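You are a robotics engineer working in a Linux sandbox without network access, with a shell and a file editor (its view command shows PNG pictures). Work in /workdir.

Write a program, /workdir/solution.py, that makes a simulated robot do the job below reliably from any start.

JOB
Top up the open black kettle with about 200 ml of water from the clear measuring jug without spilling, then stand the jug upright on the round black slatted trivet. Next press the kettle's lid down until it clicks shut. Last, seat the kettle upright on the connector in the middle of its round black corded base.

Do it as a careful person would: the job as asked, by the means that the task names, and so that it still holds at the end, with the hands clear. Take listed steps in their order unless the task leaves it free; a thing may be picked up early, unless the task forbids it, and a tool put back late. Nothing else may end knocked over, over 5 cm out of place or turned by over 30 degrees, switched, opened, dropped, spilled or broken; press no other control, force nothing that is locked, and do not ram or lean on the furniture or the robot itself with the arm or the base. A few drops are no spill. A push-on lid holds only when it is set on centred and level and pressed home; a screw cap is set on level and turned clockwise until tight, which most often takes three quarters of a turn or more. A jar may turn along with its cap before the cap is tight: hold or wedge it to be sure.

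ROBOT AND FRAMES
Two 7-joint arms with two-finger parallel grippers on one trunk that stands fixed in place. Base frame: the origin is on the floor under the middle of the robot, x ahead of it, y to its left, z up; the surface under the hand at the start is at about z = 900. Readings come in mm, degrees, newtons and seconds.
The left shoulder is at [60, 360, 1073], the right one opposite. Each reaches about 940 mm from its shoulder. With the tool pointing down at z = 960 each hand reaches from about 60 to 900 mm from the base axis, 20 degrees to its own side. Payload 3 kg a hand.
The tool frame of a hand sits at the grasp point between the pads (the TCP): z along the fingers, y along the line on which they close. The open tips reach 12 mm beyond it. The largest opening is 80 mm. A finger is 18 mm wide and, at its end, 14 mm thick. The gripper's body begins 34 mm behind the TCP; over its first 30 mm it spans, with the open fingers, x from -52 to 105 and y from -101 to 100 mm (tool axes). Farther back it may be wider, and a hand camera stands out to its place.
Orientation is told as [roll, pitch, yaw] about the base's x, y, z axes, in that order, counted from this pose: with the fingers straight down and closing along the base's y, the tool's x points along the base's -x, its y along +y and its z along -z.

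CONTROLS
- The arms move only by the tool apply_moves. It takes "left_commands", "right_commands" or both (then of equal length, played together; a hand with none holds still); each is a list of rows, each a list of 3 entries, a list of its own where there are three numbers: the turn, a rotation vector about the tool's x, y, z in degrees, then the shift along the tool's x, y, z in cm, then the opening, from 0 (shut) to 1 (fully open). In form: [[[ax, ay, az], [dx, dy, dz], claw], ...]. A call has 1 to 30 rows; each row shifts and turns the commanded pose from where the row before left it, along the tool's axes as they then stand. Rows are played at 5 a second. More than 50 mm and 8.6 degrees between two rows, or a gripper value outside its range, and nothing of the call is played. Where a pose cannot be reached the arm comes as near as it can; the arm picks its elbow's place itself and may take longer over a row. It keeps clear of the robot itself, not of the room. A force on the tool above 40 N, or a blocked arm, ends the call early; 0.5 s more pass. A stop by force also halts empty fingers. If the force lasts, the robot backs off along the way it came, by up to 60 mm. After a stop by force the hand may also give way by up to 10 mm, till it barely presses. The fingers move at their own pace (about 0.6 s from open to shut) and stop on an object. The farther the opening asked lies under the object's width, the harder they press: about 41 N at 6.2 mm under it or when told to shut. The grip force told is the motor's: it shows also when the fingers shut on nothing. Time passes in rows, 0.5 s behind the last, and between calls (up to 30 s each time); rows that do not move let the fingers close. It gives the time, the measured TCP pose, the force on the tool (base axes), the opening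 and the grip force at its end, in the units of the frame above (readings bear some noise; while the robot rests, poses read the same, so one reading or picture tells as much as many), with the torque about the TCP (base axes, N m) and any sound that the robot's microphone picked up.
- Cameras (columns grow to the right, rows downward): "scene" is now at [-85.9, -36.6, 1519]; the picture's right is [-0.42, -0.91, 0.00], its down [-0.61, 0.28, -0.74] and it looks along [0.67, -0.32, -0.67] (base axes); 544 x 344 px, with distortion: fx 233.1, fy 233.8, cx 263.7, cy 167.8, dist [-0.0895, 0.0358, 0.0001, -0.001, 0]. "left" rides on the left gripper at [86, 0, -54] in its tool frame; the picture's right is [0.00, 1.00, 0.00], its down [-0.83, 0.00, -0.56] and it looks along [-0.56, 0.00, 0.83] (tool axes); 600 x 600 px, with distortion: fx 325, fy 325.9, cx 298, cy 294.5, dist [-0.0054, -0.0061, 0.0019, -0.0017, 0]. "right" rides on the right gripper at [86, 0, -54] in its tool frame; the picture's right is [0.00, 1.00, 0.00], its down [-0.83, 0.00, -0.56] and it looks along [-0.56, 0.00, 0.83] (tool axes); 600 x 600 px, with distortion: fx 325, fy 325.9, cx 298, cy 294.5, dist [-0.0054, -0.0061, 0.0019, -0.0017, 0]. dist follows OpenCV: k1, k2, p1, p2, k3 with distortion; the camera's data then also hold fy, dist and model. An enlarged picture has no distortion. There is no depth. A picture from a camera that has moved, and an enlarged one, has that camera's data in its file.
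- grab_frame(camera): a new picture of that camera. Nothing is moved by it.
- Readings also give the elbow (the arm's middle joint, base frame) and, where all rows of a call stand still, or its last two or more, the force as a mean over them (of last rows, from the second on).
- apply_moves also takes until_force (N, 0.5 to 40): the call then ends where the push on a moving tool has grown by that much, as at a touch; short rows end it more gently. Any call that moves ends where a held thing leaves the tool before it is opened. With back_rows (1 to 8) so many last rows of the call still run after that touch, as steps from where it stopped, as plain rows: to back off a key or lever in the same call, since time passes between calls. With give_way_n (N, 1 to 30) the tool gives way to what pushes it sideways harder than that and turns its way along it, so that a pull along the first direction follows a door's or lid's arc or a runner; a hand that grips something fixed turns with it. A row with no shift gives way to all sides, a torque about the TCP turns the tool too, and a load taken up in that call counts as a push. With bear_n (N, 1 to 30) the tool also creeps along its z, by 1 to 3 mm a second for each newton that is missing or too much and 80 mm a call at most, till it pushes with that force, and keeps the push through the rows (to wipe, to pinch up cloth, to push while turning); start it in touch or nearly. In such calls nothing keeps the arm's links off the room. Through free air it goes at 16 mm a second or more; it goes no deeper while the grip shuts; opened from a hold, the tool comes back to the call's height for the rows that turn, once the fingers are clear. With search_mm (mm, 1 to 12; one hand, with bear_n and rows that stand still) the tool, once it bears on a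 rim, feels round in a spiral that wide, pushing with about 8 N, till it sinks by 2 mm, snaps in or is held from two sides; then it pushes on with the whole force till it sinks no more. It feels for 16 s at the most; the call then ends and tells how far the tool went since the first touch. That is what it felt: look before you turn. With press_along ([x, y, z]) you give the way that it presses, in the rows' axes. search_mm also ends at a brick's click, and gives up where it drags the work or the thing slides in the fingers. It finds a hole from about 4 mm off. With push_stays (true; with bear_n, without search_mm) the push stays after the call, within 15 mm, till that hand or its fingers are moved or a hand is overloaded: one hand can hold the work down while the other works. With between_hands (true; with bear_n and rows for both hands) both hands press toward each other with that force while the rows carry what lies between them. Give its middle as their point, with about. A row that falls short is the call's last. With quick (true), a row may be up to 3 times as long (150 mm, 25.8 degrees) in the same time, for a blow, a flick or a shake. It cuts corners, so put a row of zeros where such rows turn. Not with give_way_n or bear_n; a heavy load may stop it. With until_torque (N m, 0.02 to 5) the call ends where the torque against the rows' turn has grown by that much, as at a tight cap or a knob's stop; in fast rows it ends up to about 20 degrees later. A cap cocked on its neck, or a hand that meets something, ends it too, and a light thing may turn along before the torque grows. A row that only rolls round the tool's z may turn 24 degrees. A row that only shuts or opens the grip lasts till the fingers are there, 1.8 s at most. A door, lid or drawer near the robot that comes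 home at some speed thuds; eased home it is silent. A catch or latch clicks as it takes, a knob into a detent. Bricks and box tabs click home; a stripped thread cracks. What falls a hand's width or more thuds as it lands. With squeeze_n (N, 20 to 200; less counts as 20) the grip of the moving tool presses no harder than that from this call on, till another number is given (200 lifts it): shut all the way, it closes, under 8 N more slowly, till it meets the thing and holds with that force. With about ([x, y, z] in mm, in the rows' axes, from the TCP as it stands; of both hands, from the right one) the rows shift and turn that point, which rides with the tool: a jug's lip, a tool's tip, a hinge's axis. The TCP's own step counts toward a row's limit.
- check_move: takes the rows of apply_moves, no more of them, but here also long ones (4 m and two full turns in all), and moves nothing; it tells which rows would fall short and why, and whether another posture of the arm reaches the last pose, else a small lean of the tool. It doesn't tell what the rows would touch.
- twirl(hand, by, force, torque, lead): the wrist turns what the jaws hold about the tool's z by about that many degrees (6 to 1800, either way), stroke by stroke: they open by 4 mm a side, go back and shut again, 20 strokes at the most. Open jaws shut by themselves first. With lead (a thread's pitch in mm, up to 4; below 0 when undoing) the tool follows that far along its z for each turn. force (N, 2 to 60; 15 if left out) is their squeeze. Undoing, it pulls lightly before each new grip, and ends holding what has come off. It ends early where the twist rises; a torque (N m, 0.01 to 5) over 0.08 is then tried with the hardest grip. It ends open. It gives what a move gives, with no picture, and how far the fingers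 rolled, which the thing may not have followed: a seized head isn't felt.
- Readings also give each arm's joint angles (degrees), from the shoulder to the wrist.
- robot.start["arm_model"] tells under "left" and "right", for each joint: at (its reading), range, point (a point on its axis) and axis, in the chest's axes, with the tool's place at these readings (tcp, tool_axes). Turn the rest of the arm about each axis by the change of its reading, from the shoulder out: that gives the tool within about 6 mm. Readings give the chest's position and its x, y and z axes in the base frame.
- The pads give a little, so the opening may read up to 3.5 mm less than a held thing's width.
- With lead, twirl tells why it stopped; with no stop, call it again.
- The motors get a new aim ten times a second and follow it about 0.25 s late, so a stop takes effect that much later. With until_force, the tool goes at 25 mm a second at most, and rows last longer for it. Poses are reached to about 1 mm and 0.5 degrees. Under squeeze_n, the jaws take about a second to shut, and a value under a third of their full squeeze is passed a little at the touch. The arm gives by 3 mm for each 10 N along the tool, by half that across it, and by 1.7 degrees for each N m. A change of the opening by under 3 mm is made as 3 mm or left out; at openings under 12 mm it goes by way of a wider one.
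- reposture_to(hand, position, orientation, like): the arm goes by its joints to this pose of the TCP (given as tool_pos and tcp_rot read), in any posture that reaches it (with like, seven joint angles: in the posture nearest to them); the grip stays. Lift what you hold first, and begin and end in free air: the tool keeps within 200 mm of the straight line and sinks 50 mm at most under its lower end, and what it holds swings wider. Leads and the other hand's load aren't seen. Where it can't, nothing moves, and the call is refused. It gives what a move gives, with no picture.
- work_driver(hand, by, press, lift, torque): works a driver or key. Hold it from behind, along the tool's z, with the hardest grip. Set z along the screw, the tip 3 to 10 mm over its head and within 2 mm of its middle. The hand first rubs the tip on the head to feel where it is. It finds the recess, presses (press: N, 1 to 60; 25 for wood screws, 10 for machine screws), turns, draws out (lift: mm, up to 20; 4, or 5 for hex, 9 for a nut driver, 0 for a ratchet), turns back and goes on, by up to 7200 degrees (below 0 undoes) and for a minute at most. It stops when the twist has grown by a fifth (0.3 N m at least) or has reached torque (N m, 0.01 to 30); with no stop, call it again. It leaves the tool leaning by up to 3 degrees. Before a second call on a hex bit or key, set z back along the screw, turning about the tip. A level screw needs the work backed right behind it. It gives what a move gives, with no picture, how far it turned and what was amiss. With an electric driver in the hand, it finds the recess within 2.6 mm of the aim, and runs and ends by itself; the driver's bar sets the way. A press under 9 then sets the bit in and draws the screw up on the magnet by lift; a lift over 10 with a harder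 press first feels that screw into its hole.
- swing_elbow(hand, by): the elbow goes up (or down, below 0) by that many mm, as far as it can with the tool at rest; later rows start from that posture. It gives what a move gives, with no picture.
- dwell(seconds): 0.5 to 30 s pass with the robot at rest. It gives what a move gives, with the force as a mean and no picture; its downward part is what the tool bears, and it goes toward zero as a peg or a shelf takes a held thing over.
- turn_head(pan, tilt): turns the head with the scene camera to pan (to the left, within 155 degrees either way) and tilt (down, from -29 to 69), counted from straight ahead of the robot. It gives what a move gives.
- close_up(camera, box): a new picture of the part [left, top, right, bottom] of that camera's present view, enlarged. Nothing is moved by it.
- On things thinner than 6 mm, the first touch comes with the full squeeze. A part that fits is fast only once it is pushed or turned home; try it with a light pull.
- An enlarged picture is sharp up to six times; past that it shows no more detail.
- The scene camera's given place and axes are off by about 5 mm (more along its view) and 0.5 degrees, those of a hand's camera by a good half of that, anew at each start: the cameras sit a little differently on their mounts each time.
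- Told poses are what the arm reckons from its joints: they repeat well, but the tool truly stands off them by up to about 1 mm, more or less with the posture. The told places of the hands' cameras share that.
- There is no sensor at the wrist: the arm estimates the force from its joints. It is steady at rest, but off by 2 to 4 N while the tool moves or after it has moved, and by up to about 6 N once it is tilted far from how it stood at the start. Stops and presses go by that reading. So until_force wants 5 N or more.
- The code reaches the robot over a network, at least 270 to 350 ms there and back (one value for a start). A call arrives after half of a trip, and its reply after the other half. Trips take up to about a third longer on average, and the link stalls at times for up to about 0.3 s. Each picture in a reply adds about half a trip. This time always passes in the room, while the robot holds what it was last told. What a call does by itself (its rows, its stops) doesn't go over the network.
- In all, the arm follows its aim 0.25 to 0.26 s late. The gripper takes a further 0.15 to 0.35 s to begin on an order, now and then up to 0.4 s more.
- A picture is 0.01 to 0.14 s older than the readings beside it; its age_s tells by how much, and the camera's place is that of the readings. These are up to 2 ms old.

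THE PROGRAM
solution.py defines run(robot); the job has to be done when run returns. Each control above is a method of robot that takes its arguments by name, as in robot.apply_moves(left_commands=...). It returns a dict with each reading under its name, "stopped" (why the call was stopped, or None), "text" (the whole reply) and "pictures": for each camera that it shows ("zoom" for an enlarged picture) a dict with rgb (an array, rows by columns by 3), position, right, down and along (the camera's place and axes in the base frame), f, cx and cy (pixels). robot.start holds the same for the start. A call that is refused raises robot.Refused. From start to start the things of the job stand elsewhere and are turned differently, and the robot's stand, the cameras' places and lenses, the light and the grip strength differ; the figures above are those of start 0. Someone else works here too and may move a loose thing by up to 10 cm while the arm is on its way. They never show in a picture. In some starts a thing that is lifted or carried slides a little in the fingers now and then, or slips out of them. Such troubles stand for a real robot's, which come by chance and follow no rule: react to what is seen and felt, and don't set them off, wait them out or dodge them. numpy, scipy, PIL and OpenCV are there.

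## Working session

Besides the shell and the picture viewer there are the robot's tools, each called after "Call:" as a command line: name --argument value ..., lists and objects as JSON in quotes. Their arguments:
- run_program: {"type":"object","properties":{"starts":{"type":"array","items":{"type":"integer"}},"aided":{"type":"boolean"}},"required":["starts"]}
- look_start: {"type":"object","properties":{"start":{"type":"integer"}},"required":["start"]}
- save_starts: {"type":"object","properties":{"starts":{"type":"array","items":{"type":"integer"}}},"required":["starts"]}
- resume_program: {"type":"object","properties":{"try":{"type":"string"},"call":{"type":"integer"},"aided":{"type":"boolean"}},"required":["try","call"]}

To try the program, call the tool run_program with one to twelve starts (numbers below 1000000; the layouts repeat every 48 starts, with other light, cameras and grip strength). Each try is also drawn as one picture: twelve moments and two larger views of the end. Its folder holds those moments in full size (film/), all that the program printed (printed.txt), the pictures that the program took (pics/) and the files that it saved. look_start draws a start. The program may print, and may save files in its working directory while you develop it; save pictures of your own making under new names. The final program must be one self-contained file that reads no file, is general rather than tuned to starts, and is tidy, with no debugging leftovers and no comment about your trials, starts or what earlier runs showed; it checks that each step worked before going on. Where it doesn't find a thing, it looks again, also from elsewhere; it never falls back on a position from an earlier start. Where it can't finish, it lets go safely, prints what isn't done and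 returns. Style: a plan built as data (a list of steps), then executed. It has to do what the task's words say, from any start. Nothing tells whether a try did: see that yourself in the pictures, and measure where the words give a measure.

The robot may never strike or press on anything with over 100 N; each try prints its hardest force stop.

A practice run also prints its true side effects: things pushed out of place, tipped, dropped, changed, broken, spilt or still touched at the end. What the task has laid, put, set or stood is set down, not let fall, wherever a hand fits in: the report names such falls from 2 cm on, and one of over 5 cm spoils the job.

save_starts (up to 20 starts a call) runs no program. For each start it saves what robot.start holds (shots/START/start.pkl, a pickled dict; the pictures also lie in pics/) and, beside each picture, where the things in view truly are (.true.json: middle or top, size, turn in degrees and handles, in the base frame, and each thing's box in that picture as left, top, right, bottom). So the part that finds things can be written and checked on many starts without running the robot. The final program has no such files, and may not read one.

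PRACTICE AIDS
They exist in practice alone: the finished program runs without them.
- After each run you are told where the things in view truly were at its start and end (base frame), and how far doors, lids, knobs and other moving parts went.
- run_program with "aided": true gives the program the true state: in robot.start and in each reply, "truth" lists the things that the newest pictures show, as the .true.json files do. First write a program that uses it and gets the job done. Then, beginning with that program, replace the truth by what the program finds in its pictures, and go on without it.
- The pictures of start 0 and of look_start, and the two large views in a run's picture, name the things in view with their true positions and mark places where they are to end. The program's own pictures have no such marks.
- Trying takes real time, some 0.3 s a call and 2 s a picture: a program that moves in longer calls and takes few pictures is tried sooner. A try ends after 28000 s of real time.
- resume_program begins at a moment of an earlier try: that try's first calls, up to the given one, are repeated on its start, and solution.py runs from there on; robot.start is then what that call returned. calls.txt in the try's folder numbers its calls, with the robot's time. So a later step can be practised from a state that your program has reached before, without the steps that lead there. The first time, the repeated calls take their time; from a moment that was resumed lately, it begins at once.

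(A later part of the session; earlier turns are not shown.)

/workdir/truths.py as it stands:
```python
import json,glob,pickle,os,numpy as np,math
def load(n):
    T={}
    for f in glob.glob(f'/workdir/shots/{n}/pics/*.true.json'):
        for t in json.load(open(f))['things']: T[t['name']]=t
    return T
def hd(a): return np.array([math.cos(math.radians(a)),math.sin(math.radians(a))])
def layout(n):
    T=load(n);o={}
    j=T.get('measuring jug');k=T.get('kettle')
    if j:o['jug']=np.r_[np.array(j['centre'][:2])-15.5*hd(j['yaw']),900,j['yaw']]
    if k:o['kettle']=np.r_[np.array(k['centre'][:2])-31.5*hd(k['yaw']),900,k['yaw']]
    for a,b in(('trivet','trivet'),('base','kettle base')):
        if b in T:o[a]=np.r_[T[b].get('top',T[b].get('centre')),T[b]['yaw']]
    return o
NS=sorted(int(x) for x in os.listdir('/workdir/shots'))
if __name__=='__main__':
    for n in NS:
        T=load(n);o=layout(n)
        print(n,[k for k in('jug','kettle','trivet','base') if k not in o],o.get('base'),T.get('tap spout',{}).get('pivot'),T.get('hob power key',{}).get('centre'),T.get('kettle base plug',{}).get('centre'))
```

```bash
cd /workdir; cat src/c_things.py src/e_robot.py
```

```text
# ---------------------------------------------------------------- the things and the ways to handle them

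JUG_LIP = np.array([-71.0, 0.0, 145.0])
# The water that stays in the jug (second row) at a tilt (first row).
STAYS_IN_JUG = np.array([[44, 48, 52, 56, 60, 64, 68, 72, 76, 80, 84],
                         [539, 474, 403, 333, 268, 209, 157, 110, 69, 35, 10]])
KETTLE_RIM = 196.0
# How high in the trivet and the base a load comes to rest.
SEATS = {"trivet": 18.0, "base": 16.5}
# Upright cylinders (x, y, top, radius) round each thing, in its own frame.
POSTS = {
    "jug": [[0, 0, 145, 62], [-55, 0, 145, 20], [85, 0, 137, 20]],
    "kettle": [[0, 0, 200, 74], [-62, 0, 198, 20], [112, 0, 190, 28], [56, -97, 30, 18]],
    "open lid": [[58, -42, 296, 16], [58, 0, 316, 24], [58, 42, 296, 16]],
    "trivet": [[0, 0, 18, 90]],
    "base": [[0, 0, 24, 90]],
}
# Balls (x, y, z, radius) round what is carried, in its own frame.
BALLS = {"jug": np.array([[0, 0, 45, 62], [0, 0, 105, 68], [95, 0, 45, 22]], float),
         "kettle": np.array([[0, 0, 50, 76], [0, 0, 145, 76], [120, 0, 60, 25], [56, -97, 22, 20]], float)}
# How far under its resting height a load is lowered at most, unless the hand feels that it is borne.
SETTLING = {"jug": 3, "kettle": 7}
# How far a thing commonly shifts along and turns about its own axes in the fingers.
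PLAY = {"jug": [2, 0, 2, 0, 3, 0], "kettle": [2, 1, 0, 0.7, 3, 1.5]}
REACH_IN = 60.0
HOVER = 40.0


# Blocks round what stands in the kitchen, and its free worktop, from the hob's near left corner.
KITCHEN = {
    "wall": [(498, -2000, 0), (900, 2000, 2000)],
    "hood": [(38, -900, 720), (498, 5, 2000)],
    "tap": [(20, 915, 0), (270, 1030, 350)],
    "pot": [(120, -340, 0), (440, 5, 140)],
    "bottles": [(440, 0, 0), (498, 130, 270)],
    "mug": [(390, 175, 0), (480, 262, 100)],
    "bowl": [(295, 310, 0), (460, 460, 85)],
    "carton": [(395, 440, 0), (470, 505, 210)],
    "utensils": [(-290, -360, 0), (60, -195, 35)],
}
WORKTOP = np.array([(-276, -190), (498, 738)])
# Until the hob is found: the counter with all that may stand on it, and wherever the hood may hang.
UNKNOWN_KITCHEN = [[(150, -2000, 0), (2000, 2000, 1220)], [(520, -2000, 1620), (2000, -330, 3000)]]
MAST = np.array([(-220, -110, 0), (-10, 110, 1650)])


def room_posts(things, lid_open):
    lid = {"kettle": POSTS["open lid"]} if lid_open else {}
    return {name: balls_in(t, np.array(POSTS[name] + lid.get(name, []), float)) for name, t in things.items()}


def room_blocks(hob):
    return np.array([MAST, *(UNKNOWN_KITCHEN if hob is None else np.array(list(KITCHEN.values())) + hob)])


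def pinch_grip(x, z, pitch, turned):
    """The tool across a handle, leaning away from the body, with its camera over the body or turned outward."""
    return pose([x, 0, z], about(1, pitch) @ TOOL_DOWN @ about(2, 180 * turned))


def side_grip(x, z, angle):
    """The tool level, one finger under a handle's top bar and one over it, with the camera outward."""
    along, outward = -heading(angle), heading(angle - 90 * np.sign(angle))
    return pose([x, 0, z], np.column_stack([outward, np.cross(along, outward), along]))


def swivelled(grip, angle):
    """A pinch grip after the thing has sagged between the pads."""
    return pose(grip[:3, 3], about(1, angle) @ grip[:3, :3])


POURING_GRIPS = [pinch_grip(77, 129, pitch, False) for pitch in (35, 15)]
CARRYING_GRIPS = [side_grip(81, 179, angle) for angle in (-55, 55, -66, 66)]
SLIDING_GRIPS = {
    "jug": [pinch_grip(x, 129, pitch, turned) for x, pitch in ((78, 0), (77, 35)) for turned in (False, True)],
    "kettle": CARRYING_GRIPS[:2] + [pinch_grip(115, 168, 45, True), pinch_grip(110, 173, 25, True)],
}
LID_GRIP = pose([0, 0, 0], TOOL_DOWN)
# Where each thing is easy to work with: least x, y, yaw, and the room that it needs behind the counter's edge.
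HANDY = {"jug": (380, -280, 15, 110), "kettle": (400, 50, 105, 120)}


def backed(place, grip, distance):
    """The place at which the tool has drawn back along its fingers."""
    return moved(place, -distance * (pose_at(place) @ grip)[:3, 2])


def pouring_place(kettle, yaw, tilt):
    """The tilted jug with its lip over the kettle's mouth, as low as its wall allows and away from the lid."""
    aside = kettle[:3, :3] @ [-21 * abs(math.sin(math.radians(yaw - place_of(kettle)[3]))), 0, 0]
    out = np.interp(tilt, [0, 35, 48], [70, 35, 19])
    over = np.interp(tilt, [0, 35, 48, 60, 72], [165, 85, 52, 36, 26])
    lip = kettle[:3, 3] + aside + out * heading(yaw) + (KETTLE_RIM + over) * UP
    return np.r_[lip - pose_at([0, 0, 0, yaw, tilt])[:3, :3] @ JUG_LIP, yaw, tilt]


def nearby_turns(start, goal):
    """The goal yaw, reached from the start yaw one way round or the other."""
    short = wrap(goal - start)
    return [start + short] + ([start + short - 360 * np.sign(short)] if abs(short) > 90 else [])


def ways_to_kettle(kettle, place):
    spout = place_of(kettle)[3] + 180
    for offset in range(-90, 91, 15):
        for yaw in nearby_turns(place[3], spout + offset):
            ready = pouring_place(kettle, yaw, 20)
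            for z in (ready[2], COUNTER + 280, COUNTER + 350):
                yield [np.r_[place[:2], z, place[3:]], np.r_[ready[:2], z, ready[3:]], ready]


def ways_over(spot, place):
    """Ways up, across and down to a spot, where the jug may face anywhere."""
    for turn in range(-180, 181, 20):
        for z in (max(place[2], spot[2]), COUNTER + 200, COUNTER + 350):
            yield [np.r_[place[:2], z, place[3:]], np.r_[spot[:2], z, place[3] + turn, 0], np.r_[spot, place[3] + turn, 0]]


def ways_across(spot, place):
    """Low ways to a spot, where the kettle may face anywhere."""
    for turn in range(-240, 241, 12):
        goal = np.r_[spot, place[3] + turn, 0]
        for way, turned in ((0.5, 0.5), (0.3, 0.8), (0.7, 0.3)):
            yield [place + (goal - place) * [way, way, 1, turned, 1], goal]


def handy_place(name, hob):
    x, y, yaw, margin = HANDY[name]
    return np.array([max(x, hob[0] + WORKTOP[0, 0] + margin), y, COUNTER, yaw, 0])


def awkwardness(name, hob, places):
    off = places - handy_place(name, hob)
    turn = np.maximum(abs(wrap(off[..., 3])) - {"jug": 50, "kettle": 12}[name], 0)
    return np.maximum(np.linalg.norm(off[..., :2], axis=-1) - 40, 0) / 12 + turn / 4


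def ways_to_handy(name, hob, place):
    handy = handy_place(name, hob)
    spots = [handy[:2] + by for by in ((0, 0), (0, 70), (0, -70), (60, 0))] + [(handy[:2] + place[:2]) / 2, place[:2]]
    for spot in spots:
        for turn in range(-240, 241, 20):
            yield [np.r_[spot, place[2], place[3] + turn, 0]]


def leg(ways, grip, held=None, touching=(), loaded=True, price=lambda places: 0):
    balls = BALLS[held] if held and loaded else NO_BALLS
    return Leg(ways, grip, held, touching, balls_in(np.linalg.inv(grip), balls), price)


def taking_legs(name, grip, lift):
    return [leg(lambda p: [[backed(p, grip, -REACH_IN)]], grip, touching=[name]),
            leg(lambda p: [[moved(p, lift * UP)]], grip, name, loaded=False)]


def leaving_leg(name, grip, drop):
    return leg(lambda p: [[moved(p, -drop * UP), backed(moved(p, -drop * UP), grip, REACH_IN)]], grip, name, loaded=False)


def sliding_legs(name, grip, ways, price=lambda places: 0):
    return [leg(ways, grip, name, price=price), leaving_leg(name, grip, 0)]


def placing_legs(name, spot, grip, under=()):
    ways = ways_over if name == "jug" else ways_across
    return [leg(lambda p: ways(spot + HOVER * UP, p), grip, name, under), leaving_leg(name, grip, HOVER)]


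def seat_on(things, name):
    return things[name] @ pose(SEATS[name] * UP)


def trivet_legs(things, grip):
    return placing_legs("jug", seat_on(things, "trivet")[:3, 3], grip, ["trivet"])


def seating_legs(things, grip):
    return placing_legs("kettle", seat_on(things, "base")[:3, 3], grip, ["base"])


def gauging_legs(things, grip):
    """Back over the bare counter where the jug stood, and on to the trivet."""
    return placing_legs("jug", things["jug"][:3, 3], swivelled(grip, 4))[:1] + trivet_legs(things, swivelled(grip, 7))


def pouring_legs(things, grip):
    kettle = things["kettle"]
    return [leg(lambda p: ways_to_kettle(kettle, p), grip, "jug"),
            leg(lambda p: [[pouring_place(kettle, p[3], tilt) for tilt in (35, 48, 60, 79, 48, 20)]], swivelled(grip, 4),
                "jug", loaded=False),
            *gauging_legs(things, swivelled(grip, 4))]


def lid_legs(kettle):
    """Down behind the open lid, forward over the mouth to swing it down, down on its knob, and up."""
    def through(*points):
        return leg(lambda p: [[np.r_[point, p[3:]] for point in carry(kettle, np.array(points, float))]], LID_GRIP,
                   touching=["kettle"])

    return [through((105, 0, 306)), through((60, 0, 306), (25, 0, 300), (-12, 0, 275)),
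            through((-12, 0, 226)), through((-12, 0, 310))]


# ---------------------------------------------------------------- the robot

class Body:
    """The robot's moves, each checked for having come about."""

    def __init__(self, robot):
        self.robot, self.reply = robot, robot.start
        self.claw = {"left": 1.0, "right": 1.0}

    def call(self, name, **arguments):
        try:
            reply = getattr(self.robot, name)(**arguments)
        except self.robot.Refused as refusal:
            raise Trouble(f"{name} was refused: {refusal}")
        if "left_tool_pos" in reply:
            self.reply = reply
        return reply

    def joints(self, hand):
        return np.array(self.reply[hand + "_joint angles"], float)

    def tool(self, hand):
        turn = Rotation.from_euler("xyz", self.reply[hand + "_tcp_rot"], degrees=True).as_matrix()
        return pose(self.reply[hand + "_tool_pos"], turn @ TOOL_DOWN)

    def width(self, hand):
        return self.reply[hand + "_grip_width"]

    def grips(self, hand):
        return self.claw[hand] == 0 and 4 < self.width(hand) < 32

    def play(self, hand, tools, **options):
        """Plays one row for each tool pose. Returns whether a touch that was asked for ended it."""
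        chain = np.array([self.tool(hand), *tools])
        rows = [[turn_between(np.eye(4), d).tolist(), (d[:3, 3] / 10).tolist(), self.claw[hand]]
                for d in np.linalg.inv(chain[:-1]) @ chain[1:]]
        for i in range(0, len(rows), 30):
            reply = self.call("apply_moves", **{hand + "_commands": rows[i:i + 30]}, **options)
            if "out of reach" in reply["text"]:
                raise Trouble(f"the {hand} hand fell short")
            if reply["stopped"]:
                if "until_force" in options and "asked" in reply["text"]:
                    return True
                raise Trouble(f"the {hand} hand was stopped: {reply['stopped']}")
        return False

    def follow(self, hand, grip, places, speed=25.0, **options):
        """Takes the frame that the tool rides on through places, at up to `speed` mm a row."""
        start = self.tool(hand) @ np.linalg.inv(grip)
        points = np.vstack([place_of(start), places])
        points[0, 3] = points[1, 3] + wrap(points[0, 3] - points[1, 3])
        fine = np.vstack([points[:1]] + [np.linspace(a, b, 25)[1:] for a, b in zip(points, points[1:])])
        tools = pose_at(fine) @ grip
        shifts = np.linalg.norm(np.diff(tools[:, :3, 3], axis=0), axis=1)
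        turns = np.linalg.norm(np.diff(fine[:, 3:], axis=0), axis=1)
        along = np.r_[0, np.cumsum(np.maximum(shifts, 5.5 * turns) + 1e-9)]
        roll = turn_between(pose_at(points[0]), start)
        count = math.ceil(max(along[-1], 5.5 * np.linalg.norm(roll)) / speed) + 2
        calls = math.ceil(count / 28)
        count = math.ceil(count / calls) + 2
        pace = np.minimum(np.minimum(np.arange(1, count + 1), np.arange(count, 0, -1)), 3)
        for k in range(calls):
            share = (k + np.cumsum(pace) / pace.sum()) / calls
            frames = pose_at(np.column_stack([np.interp(share * along[-1], along, c) for c in fine.T]))
            frames[:, :3, :3] = frames[:, :3, :3] @ Rotation.from_rotvec(np.outer(1 - share, roll), True).as_matrix()
            if self.play(hand, frames @ grip, **options):
                return True
        return False

    def shift(self, hand, by, speed=15.0, **options):
        count = math.ceil(np.linalg.norm(by) / speed)
        return self.play(hand, [pose(by * (i + 1) / count) @ self.tool(hand) for i in range(count)], **options)

    def set_claw(self, hand, opening):
        self.claw[hand] = opening
        self.play(hand, [self.tool(hand)] * 2)

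    def take_posture(self, room, *goals):
        """Goes to the first of some postures that there is a way to. Returns whether it got to one."""
        paths = (room.path(self.joints(room.hand), goal) for goal in goals)
        return any(path and all(self.swing(room.hand, q) for q in path) for path in paths)

    def swing(self, hand, goal):
        """Moves the joints straight to a posture, in stretches short enough to keep to that line."""
        start = self.joints(hand)
        for q in np.linspace(start, goal, math.ceil(abs(goal - start).max() / 45 - 0.02) + 1)[1:]:
            tool = tool_at(hand, q)
            angles = Rotation.from_matrix(tool[:3, :3] @ TOOL_DOWN).as_euler("xyz", degrees=True)
            try:
                reply = self.call("reposture_to", hand=hand, position=tool[:3, 3].tolist(), orientation=angles.tolist(),
                                  like=q.tolist())
            except Trouble:
                return False
            if reply["stopped"]:
                raise Trouble(f"the {hand} arm was stopped: {reply['stopped']}")
            if math.dist(links(self.joints(hand))[1], links(q)[1]) > 80:
                return False
        return True
```

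```bash
cd /workdir; cat src/g_steps.py src/z_debug.py src/z_ref.py; cat runs/028_start1/log.txt | cut -c1-260
```

```text
# ---------------------------------------------------------------- the steps

WANTED = 200.0
ATTEMPTS = 4


def find_things(job):
    job.survey()


def tip_jug(job, tilt):
    """Tips the jug over the kettle, and back. Returns the water that the tilt it got to has left in it."""
    kettle, yaw = job.things["kettle"], place_of(job.load())[3]

    def tip(tilts, speed):
        job.body.follow(job.hand, job.grip, [pouring_place(kettle, yaw, t) for t in tilts], speed)

    job.feel_grip()
    try:
        tip([20, 35, 44], 20)
        for aim in (50, tilt - 3, tilt):
            job.feel_grip()
            tip(np.linspace(place_of(job.load())[4], aim, 4)[1:], 4)
        job.body.call("dwell", seconds=4)
        job.feel_grip()
        return np.interp(place_of(job.load())[4], *STAYS_IN_JUG)
    finally:
        if job.body.grips(job.hand):
            tip([48], 15)
            job.body.call("dwell", seconds=1)
            tip([35, 20], 20)


def pour(job):
    view = job.reach(job.arrange(["jug", "kettle"], job.for_pouring))
    if job.first_fill is None:
        fill, clearness = water_in(job.things["jug"], view, WANTED - 30, 3 * WANTED)
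        if clearness < 0.1:
            raise Trouble("the water level is not to be seen")
        job.first_fill = fill
    job.take("jug", HOVER)
    job.feel_grip()
    rest = aim = max(job.first_fill - WANTED, 0)
    for _ in range(3):
        job.bring(pouring_legs, "kettle")
        expected = tip_jug(job, np.interp(aim, *STAYS_IN_JUG[::-1, ::-1]))
        job.advance(gauging_legs(job.things, job.grip))
        job.body.call("dwell", seconds=2)
        view = job.feel_grip()
        seen, clearness = water_in(job.load(), view, 0, job.first_fill + 30)
        left = max(expected, seen) if clearness > 0.2 else expected
        if left < rest + 30:
            print(f"Poured about {job.first_fill - left:.0f} ml.")
            return
        aim = max(expected - (left - rest), 0)
    raise Trouble("too little water has left the jug")


def stand_jug(job):
    if job.held != "jug":
        job.reach(job.arrange(["jug"], job.for_standing))
        job.take("jug", HOVER)
        job.feel_grip()
    hand = job.hand
    job.bring(trivet_legs, "trivet")
    job.set_down(seat_on(job.things, "trivet"))
    job.confirm("jug", [hand, OTHER[hand]])
    job.in_use = ["kettle", "base"]


def shut_lid(job):
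    body, found = job.body, []
    above = carry(job.things["kettle"], np.array([[105.0, 0, 370]]))[0]
    for hand in OTHER:
        room = Room(hand, room_posts(job.things, False), room_blocks(job.hob))
        for yaw in range(0, 360, 45):
            first = np.r_[above, yaw, 0]
            starts = job.room(hand).postures(pose_at(first) @ LID_GRIP, count=4)
            found += [Approach("kettle", hand, LID_GRIP, route)
                      for route in routes(room, starts, first, lid_legs(job.things["kettle"]))]
    if not found:
        raise Trouble("the lid is out of reach")
    _, hand, _, route = max(found, key=lambda a: worth(a) - 0.01 * np.linalg.norm(a.route.trail[0] - body.joints(a.hand)))
    job.go(hand, route, 4)
    job.watch(OTHER[hand], "kettle", SLANTING, swept_by(hand, np.vstack(route.trail)))
    job.confirm("kettle", list(OTHER))
    body.set_claw(hand, 0.0)
    down, swing, press, up = (part.ways(route.place)[0] for part in lid_legs(job.things["kettle"]))
    job.hand = hand
    body.follow(hand, LID_GRIP, down, 15)
    body.follow(hand, LID_GRIP, swing, 6)
    body.call("dwell", seconds=1)
    pressed = body.follow(hand, LID_GRIP, press, 4, until_force=10)
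    job.lid_open = not pressed or body.tool(hand)[2, 3] - job.things["kettle"][2, 3] > 243
    body.follow(hand, LID_GRIP, up, 15)
    job.let_go()
    if job.lid_open:
        raise Trouble("the lid did not shut")


def seat_kettle(job):
    if "base" in job.in_use:
        job.look_at("base")
    job.reach(job.arrange(["kettle"], job.for_seating))
    job.take("kettle", HOVER)
    job.feel_grip()
    job.bring(seating_legs, "base")
    job.set_down(seat_on(job.things, "base"))
    job.in_use = ["kettle"]
    views = job.confirm("kettle", list(OTHER))
    kettle = refine(job.shape("kettle"), job.things["kettle"], views, [3, 3, 2, 2, 2, 1])[0]
    in_seat = np.linalg.inv(seat_on(job.things, "base")) @ kettle
    if np.linalg.norm(in_seat[:3, 3]) > 12 or lean(in_seat) > 6:
        raise Trouble("the kettle does not sit in its base")


def clear_hands(job):
    for hand in OTHER:
        job.rest(hand)


PLAN = [
    ("find the jug, the kettle, the trivet and the base", find_things),
    ("pour 200 ml from the jug into the kettle", pour),
    ("stand the jug on the trivet", stand_jug),
    ("press the kettle's lid shut", shut_lid),
    ("seat the kettle on its base", seat_kettle),
    ("take the hands clear", clear_hands),
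]


def attempt(job, what, *actions):
    """Does some actions in turn. Returns whether they all worked."""
    try:
        for action in actions:
            action(job)
    except Trouble as trouble:
        print(f"Trouble while trying to {what}: {trouble}.")
        return False
    return True


def run(robot):
    job = Job(robot)
    for i, (what, step) in enumerate(PLAN):
        tries = [[step]] + [[Job.free_hands, Job.survey, step]] * (ATTEMPTS - 1)
        if not any(attempt(job, what, *actions) for actions in tries):
            attempt(job, "let go safely", Job.free_hands, clear_hands)
            print("Not done: " + "; ".join(what for what, _ in PLAN[i:-1]) + ".")
            return
    print("Done.")


# ---- dev only
import pickle,time as _time
np.set_printoptions(suppress=True,precision=1,linewidth=200)
LOG=open('log.txt','w');DATA=[];_J=[]
def note(*a): print(*a,file=LOG,flush=True)
def true_things(r):
    T={t['name']:t for t in r.get('truth',[])};o={}
    for n,k,off in(('jug','measuring jug',15.5),('kettle','kettle',31.5)):
        if k in T: o[n]=np.r_[np.array(T[k]['centre'][:2])-off*heading(T[k]['yaw'])[:2],T[k]['foot_top_z'][0],T[k]['yaw'],T[k]['tilt']]
    for n,k in(('trivet','trivet'),('base','kettle base')):
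        if k in T: o[n]=np.r_[T[k].get('top',T[k].get('centre')),0,0]
    return o
TRUTH={}
_call=Body.call
def call(self,name,**a):
    try: r=_call(self,name,**a)
    except Trouble as e:
        note('   ! refused',name,str(e)[-60:],a.get('hand'),self.joints(a.get('hand','left')),'->',np.array(a.get('like',0)),np.array(a.get('position',0)),'other',self.joints(OTHER[a.get('hand','left')]));raise
    if name=='grab_frame': TRUTH.update(true_things(r))
    elif r.get('stopped') or 'heard' in r['text'] or 'out of reach' in r['text']: note('   !',name,r.get('stopped'),[l[:200] for l in r['text'].split('\n') if 'heard' in l or 'reach' in l])
    if name=='reposture_to':
        d=self.joints(a['hand'])-a['like']
        if abs(d).max()>8: note('   ! posture off',np.array(a['like']),d)
    CALLS[0]+=1
    return r
CALLS=[0];Body.call=call
def logged(name,fmt):
    f=globals()[name]
    def g(*a,**k):
        r=f(*a,**k);fmt(r,*a,**k);return r
    globals()[name]=g
def shname(sh): return next((k for k,v in SHAPES.items() if v is sh),'?')
def f_search(r,sh,lee,views,*a):
    n=shname(sh).split()[-1];note('  search',shname(sh),' | '.join('%s %.2f %d'%(place_of(t)[[0,1,3]] if n!='base' else np.r_[t[:3,3],lean(t)],s,c) for t,s,c in r[:2]),'err',(place_of(r[0][0])-TRUTH[n])[[0,1,3]] if n in TRUTH else '')
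    keep('search',shname(sh),views,r[0][0],TRUTH.get(n))
def f_hand(r,sh,play,grip,last,tool,views):
    n=shname(sh).split()[-1];P=pose(grip[:3,3]);d=np.linalg.inv(tool@np.linalg.inv(grip)@P)@r[0]@P
    note('  in_hand',n,place_of(r[0]),'roll %.1f'%math.degrees(math.asin(r[0][2,1])),'%.2f'%r[1],'moved',np.r_[d[:3,3],turn_between(np.eye(4),d)],'true',TRUTH.get(n))
    keep('hand',shname(sh),views,r[0],grip,tool)
def keep(kind,sh,views,t,*more):
    DATA.append((kind,sh,[dict(v.__dict__,rgb=cv2.imencode('.jpg',v.rgb.astype(np.uint8),[1,97])[1],light=None,red=None,clear=cv2.imencode('.png',v.clear)[1]) for v in views],t,*more));note('     #%d call %d'%(len(DATA)-1,CALLS[0]))
_refine=refine
def refine(sh,g,views,leeway,*a):
    r=_refine(sh,g,views,leeway,*a)
    if list(leeway)==[3,3,2,2,2,1]: note('  seated',place_of(r[0]),'lean %.1f'%lean(r[0]),'%.2f %d'%r[1:],'base',_J[0].things['base'][:2,3],'true',TRUTH.get('kettle'),TRUTH.get('base'))
    if list(leeway)[:2]==[4,4]: note('   still',shname(sh),'%.2f %d'%r[1:],'by %.1f'%apart(g,r[0]));keep('stays',shname(sh),views,r[0])
    return r
logged('search',f_search);logged('in_hand',f_hand)
def f_water(r,t,v,a,b): note('  water %.0f %.2f'%r,'in %.0f..%.0f'%(a,b))
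_water=water_in;logged('water_in',f_water)
def method(name,fmt):
    f=getattr(Job,name)
    def g(self,*a,**k):
        t=_time.time();r=f(self,*a,**k);fmt(self,r,_time.time()-t,*a,**k);return r
    setattr(Job,name,g)
def fa(r): return (r.name,r.hand,r.grip[:3,3].round().tolist(),r.grip[:3,2].round(1).tolist(),'ease %.1f cost %.1f'%(r.route.ease,r.route.cost),r.route.place.round().tolist())
method('arrange',lambda s,r,t,names,*a,**k:note('  arranged',names,'%.1fs'%t,r and fa(r[0])))
method('slide',lambda s,r,t,a:note('  slid',fa(a),'to',place_of(slid_to(a)),'is',place_of(s.things[a.name])))
method('take',lambda s,r,t,*a:note('  took',s.held,s.body.width(s.hand),s.body.reply[s.hand+'_grasp_force'],'F',s.body.reply[s.hand+'_ft_force']))
method('stays',lambda s,r,t,n:note('  stays',n,r,place_of(s.things[n])[[0,1,3]],'true',TRUTH.get(n)))
method('confirm',lambda s,r,t,n,*a:note('  confirmed',n,place_of(s.things[n]),'true',TRUTH.get(n)))
method('advance',lambda s,r,t,*a,**k:note('  advanced',place_of(s.load()),s.body.joints(s.hand).round(),'w',s.body.width(s.hand)))
method('watch',lambda s,r,t,h,n,*a:note('  watch',h,n,s.body.tool(h)[:3,3].round(),'%.1fs'%t))
def wrapstep(what,step):
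    def g(job):
        _J[:]=[job];note('==',what,'t',job.body.reply['t'],'call',CALLS[0])
        try: return step(job)
        except Trouble as e: note('TROUBLE',e,'call',CALLS[0]);raise
    return what,g
_lg=Job.let_go
def lg(s): note('  let go',place_of(s.load()) if s.held else '','F',s.body.reply[s.hand+'_ft_force'],'call',CALLS[0]);_lg(s)
Job.let_go=lg
PLAN[:]=[wrapstep(*p) for p in PLAN]
_run=run
def run(robot):
    try: _run(robot)
    finally: pickle.dump(DATA,open('data.pkl','wb'));note('end t',_J[0].body.reply['t'])
def referee(job):
    b=job.body;hand='right';o=[]
    for rep in range(2):
        room=job.room(hand,job.arm(OTHER[hand]));c=job.things['jug'][:3,3]+25*UP
        L=room.lookouts(b.joints(hand),'jug',c+ring(50,0,8),[300,380],[15,25],job.arm(OTHER[hand]))
        if rep: L=[q for q in L if math.dist(tool_at(hand,q)[:3,3],b.tool(hand)[:3,3])>300]
        if not b.take_posture(room,*L[:8]): continue
        v=job.view(hand);u=v.project(c);r=95*pixels_per_mm(v,c[None])
        z=b.call('close_up',camera=hand,box=[int(x) for x in(u[0]-r,u[1]-r,u[0]+r,u[1]+r)])['pictures']['zoom']
        t=pose_at(TRUTH['jug']*[1,1,1,1,0]) if 'jug' in TRUTH else job.things['jug'];o.append((t,View(z,job.mounts[hand])));ZZ.append((t,z,job.mounts[hand]))
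    if o: note('REFEREE',['%.0f %.2f'%_water(*s,5,600) for s in o]);pickle.dump(ZZ,open('zoom.pkl','wb'))
ZZ=[]
PLAN[1:1]=[wrapstep('ref',referee)]
PLAN[-1:-1]=[wrapstep('ref',referee)]
== find the jug, the kettle, the trivet and the base t 0.0 call 0
  search hob [ 550.6 -351.1    0. ] 0.76 189 | [ 550.7 -535.1    0. ] 0.52 108 err 
     #0 call 5
  search open kettle [ 478.2  206.6 -111.1] 0.91 265 | [ 477.8  207.  -169. ] 0.57 209 err [-1.1 -0.8 -0.1]
     #1 call 5
  search jug [ 391.5 -266.5  -38.7] 0.95 104 | [ 619.8 -220.1 -109.2] 0.48 96 err [-0.3 -1.  -0.7]
     #2 call 5
  search trivet [ 729.2 -194.9   -0. ] 0.99 101 | [728.6 212.3   0. ] 0.78 100 err [-0.8 -0.9 -0. ]
     #3 call 5
  search base [ 729.2 -194.8  900.2    4.7] 0.97 102 | [735.3 216.6 901.9   1. ] 0.93 104 err [  -7.8 -413.8    0. ]
     #4 call 5
== ref t 5.1 call 5
   ! posture off [ 30.2   0.7  43.3 135.7 -37.7 102.3  52.3] [ 10.2   0.1 -10.1  -0.   -0.1   0.1  -0.2]
   ! posture off [ 30.2   0.7  43.3 135.7 -37.7 102.3  52.3] [ 10.2   0.  -10.1  -0.    0.   -0.   -0.3]
REFEREE ['295 0.25', '293 0.27']
== pour 200 ml from the jug into the kettle t 37.2 call 16
  watch right kettle [ 512.   18. 1195.] 6.0s
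  search open kettle [ 483.5  210.8 -115.3] 0.46 672 | [478.3 208.   99.9] 0.39 506 err [ 4.2  3.4 -4.3]
     #5 call 26
  confirmed kettle [ 478.1  209.   900.  -111.4    0. ] true [ 479.3  207.4  900.  -111.     0. ]
  took kettle 24.5 43.0 F [3.3, -1.0, -10.9]
   ! apply_moves stopped in row 20 (left hand): the force on the tool passed its limit at 45 N (the readings are from after the stop); the commanded pose is now the measured one []
TROUBLE the left hand was stopped: stopped in row 20 (left hand): the force on the tool passed its limit at 45 N (the readings are from after the stop); the commanded pose is now the measured one call 35
  let go [438.2 123.7 900.9   7.7  -0.4] F [3.9, -2.4, -7.7] call 36
   ! apply_moves stopped in row 4 (left hand): the arm was blocked; the commanded pose is now the measured one ['left hand out of reach, approached as far as the arm can: row 3 (row 3: the arm is stretched; short by 11.0 mm and 0.0 degrees)']
  let go  F [2.3, -1.9, 1.7] call 38
   ! apply_moves stopped in row 2 (left hand): the arm was blocked (forearm on something outside); the commanded pose is now the measured one ['left hand out of reach, approached as far as the arm can: row 1 (row 1: the arm is stretched; short by 11.0 mm and 0
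  let go  F [2.9, -1.1, 2.3] call 40
   ! apply_moves None ['left hand out of reach, approached as far as the arm can: row 1 (row 1: the arm is stretched; short by 12.0 mm and 0.0 degrees)']
  let go  F [3.0, -1.1, 2.2] call 42
   ! apply_moves None ['left hand out of reach, approached as far as the arm can: row 1 (row 1: the arm is stretched; short by 12.0 mm and 0.0 degrees)']
end t 121.0
```

```bash
cd /workdir; ls runs/028_start1 runs/028_start1/film; sed -n 17,44p runs/028_start1/calls.txt | cut -c1-330; cat runs/028_start1/printed.txt | cut -c1-300 | tail -20
```

```text
runs/028_start1:
calls.txt
data.pkl
film
film.png
log.txt
pics
printed.txt
solution.py
zoom.pkl

runs/028_start1/film:
00_0s.png
01_5s.png
02_32s.png
03_37s.png
04_62s.png
05_73s.png
06_78s.png
07_90s.png
08_97s.png
09_104s.png
10_116s.png
11_121s.png
17 62.1 s apply_moves
18 65.9 s reposture_to
19 67.8 s reposture_to
20 69.7 s reposture_to
21 71.6 s reposture_to
22 73.0 s reposture_to
23 75.2 s reposture_to
24 78.0 s reposture_to
25 78.3 s grab_frame
26 78.8 s grab_frame
27 83.8 s apply_moves
28 85.6 s apply_moves
29 87.4 s apply_moves
30 90.4 s reposture_to
31 92.5 s reposture_to
32 94.7 s reposture_to
33 96.8 s reposture_to
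34 103.7 s apply_moves
35 108.5 s apply_moves
36 110.6 s apply_moves
37 112.2 s apply_moves
38 113.9 s apply_moves
39 115.1 s apply_moves
40 116.5 s apply_moves
41 117.7 s apply_moves
42 118.7 s apply_moves
43 119.9 s apply_moves
44 121.0 s apply_moves
Trouble while trying to pour 200 ml from the jug into the kettle: the left hand was stopped: stopped in row 20 (left hand): the force on the tool passed its limit at 45 N (the readings are from after the stop); the commanded pose is now the measured one.
Trouble while trying to pour 200 ml from the jug into the kettle: the left hand fell short.
Trouble while trying to pour 200 ml from the jug into the kettle: the left hand fell short.
Trouble while trying to pour 200 ml from the jug into the kettle: the left hand fell short.
Trouble while trying to let go safely: the left hand fell short.
Not done: pour 200 ml from the jug into the kettle; stand the jug on the trivet; press the kettle's lid shut; seat the kettle on its base; ref.
```

```bash
cd /workdir; python3 -c "
from PIL import Image
ims=[Image.open(f'runs/028_start1/film/{n}') for n in ('07_90s.png','08_97s.png','09_104s.png','11_121s.png')]
print(ims[0].size)
w,h=ims[0].size;s=560/w
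m=Image.new('RGB',(1120,int(h*s)*2))
for i,im in enumerate(ims): m.paste(im.resize((560,int(h*s))),((i%2)*560,(i//2)*int(h*s)))
m.save('v/m.png')"
```

```text
(640, 400)
```

View /workdir/v/m.png

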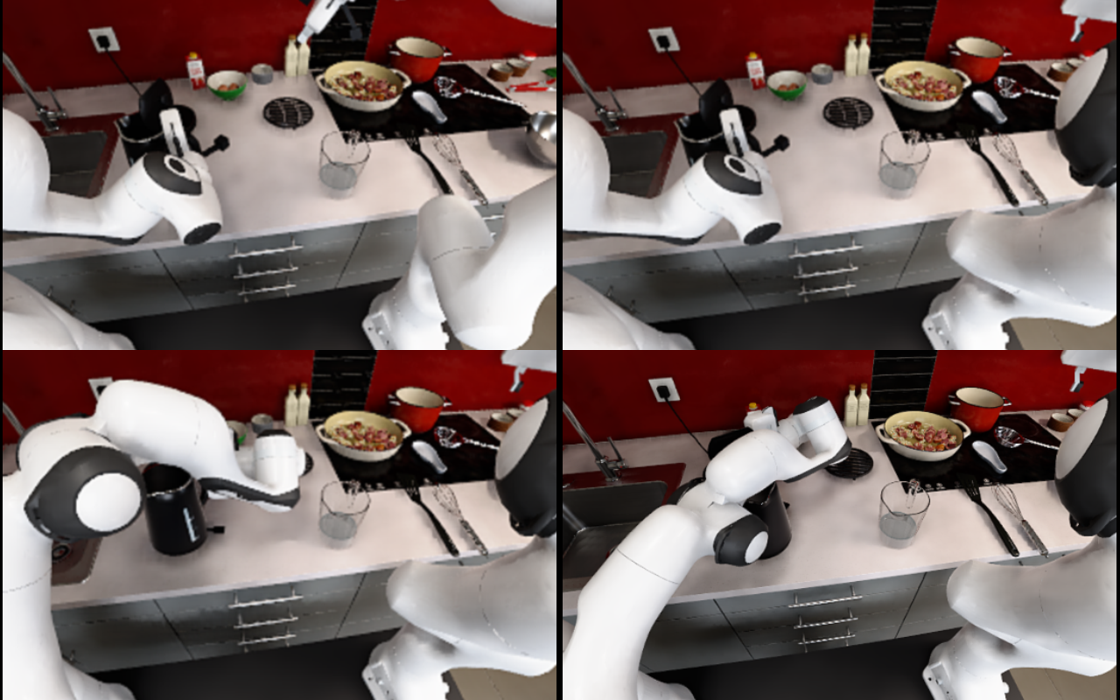

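```bash
cd /workdir; cat ed.py; cat toff.py; cat toff.out | cut -c1-200 | head -60
```

```text
def sub(f,a,b):
    f='/workdir/src/'+f;s=open(f).read();assert s.count(a)==1,(f,a,s.count(a));open(f,'w').write(s.replace(a,b))
def between(f,a,b,new):
    f='/workdir/src/'+f;s=open(f).read();i=s.index(a);j=s.index(b,i) if b else len(s);open(f,'w').write(s[:i]+new+s[j:])
import time,sys,json
for f in('a_geom','b_arm','c_things','d_vision','e_robot','f_job','g_steps'): exec(open(f'/workdir/src/{f}.py').read())
from truths import layout,NS
np.set_printoptions(suppress=True,precision=0,linewidth=200)
H=json.load(open('hobs.json'))
def job_of(n):
    j=Job(type('R',(),{'start':{}}));j.things={k:pose_at([v[0],v[1],900,v[3],0]) for k,v in layout(n).items()};j.hob=np.array(H[str(n)]);return j
def simslide(j,a):
    j.things[a.name]=slid_to(a);j.log+=f' {a.name}:{a.hand[0]}{[i for i,g in enumerate(SLIDING_GRIPS[a.name]) if g is a.grip][0]} e{a.route.ease:.0f}{a.route.ways[2][-1][[0,1,3]]}'
Job.slide=simslide
if __name__=='__main__':
  for n in ([int(x) for x in sys.argv[1:]] or NS):
    j=job_of(n);j.log='';t=time.time()
    a=j.arrange(['jug','kettle'],j.for_pouring);j.log+=' POUR '+str(a and (round(a[0].route.ease),[i for i,g in enumerate(POURING_GRIPS) if g is a[0].grip][0]))
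    j.things['jug']=pose_at(a[0].route.ways[-1][0]) if a else j.things['trivet']
    j.lid_open=False;a=j.arrange(['kettle'],j.for_seating);j.log+=' SEAT %s'%(a and round(a[0].route.ease))
    print(n,j.log,'%.0fs'%(time.time()-t),flush=True)
0  kettle:l0 e12[375.  56.  92.] POUR (18, 0) SEAT 10 37s
1  kettle:l0 e11[400.  50. 109.] POUR (18, 0) SEAT 15 25s
2  kettle:r3 e9[400.  50.  94.] POUR (18, 0) SEAT 13 49s
3  jug:l1 e10[ 380. -280.   51.] POUR (16, 0) kettle:l3 e19[460.  50. 103.] SEAT 15 46s
4  jug:l0 e20[ 386. -210.  -36.] POUR (9, 0) SEAT 10 21s
5  kettle:l0 e12[400. 120.  97.] POUR (9, 1) SEAT 12 38s
6  POUR (14, 0) SEAT 4 3s
7  POUR (10, 0) SEAT 15 3s
8  POUR (14, 0) kettle:l3 e18[415.  74.  95.] SEAT 13 7s
9  jug:l0 e7[ 352. -284.  -14.] POUR (14, 1) SEAT 15 28s
10  POUR (9, 1) SEAT 15 1s
11  POUR (16, 0) SEAT 15 2s
12  POUR [] SEAT 1 0s
13  POUR (8, 1) kettle:l3 e19[400.  50.  90.] SEAT 13 8s
14  POUR (7, 1) SEAT 15 2s
15  kettle:l0 e12[400.  50. 102.] POUR (13, 0) SEAT 15 16s
16  POUR (18, 0) SEAT 8 2s
17  POUR (7, 1) SEAT 10 1s
18  POUR (8, 0) kettle:l3 e19[396.  16.  95.] SEAT 8 6s
20  kettle:l0 e12[400.  50. 107.] POUR (18, 0) SEAT 15 25s
21  POUR (5, 0) kettle:l3 e16[400.  50.  99.] SEAT 14 7s
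22  POUR (18, 0) kettle:l3 e19[436.  46.  87.] SEAT 15 5s
23  POUR (9, 1) SEAT 9 1s
24  POUR (12, 0) SEAT 8 3s
25  POUR (14, 0) SEAT 15 2s
26  POUR (15, 0) SEAT 15 2s
27  POUR (9, 1) SEAT 15 3s
28  POUR (11, 1) SEAT 15 2s
29  POUR (15, 0) SEAT 13 3s
30  POUR (16, 0) kettle:r3 e17[386.  41.  99.] SEAT 15 9s
31  POUR (18, 0) SEAT 8 3s
32  POUR (9, 1) SEAT 7 2s
33  kettle:l2 e10[446.  50. 100.] POUR (14, 1) SEAT 15 24s
34  jug:r0 e1[ 380. -280.   16.] POUR (14, 1) kettle:l3 e12[400.  50. 100.] SEAT 11 20s
35  POUR (9, 0) SEAT 15 2s
36  jug:r0 e20[ 380. -350.   37.] POUR (11, 0) SEAT 13 20s
37  kettle:l0 e12[496.  50. 111.] POUR (14, 0) SEAT 9 16s
38  POUR (18, 0) SEAT 15 2s
39  kettle:r3 e9[400. -20. 106.] POUR (9, 0) SEAT 15 22s
40  POUR (14, 1) SEAT 14 2s
41  kettle:r1 e11[400. 120. 106.] POUR (14, 1) SEAT 9 9s
42  POUR (15, 0) SEAT 13 3s
43  POUR (15, 0) SEAT 8 2s
44  kettle:r3 e9[400.  50.  99.] jug:r1 e2[ 380. -280.  -25.] POUR (18, 0) SEAT 9 27s
45  POUR (14, 1) kettle:l3 e11[400.  50. 112.] SEAT 9 8s
46  jug:l0 e20[ 364. -262.  -12.] POUR (18, 0) SEAT 7 18s
47  jug:l0 e7[ 343. -271.   11.] POUR (18, 0) SEAT 15 30s
```

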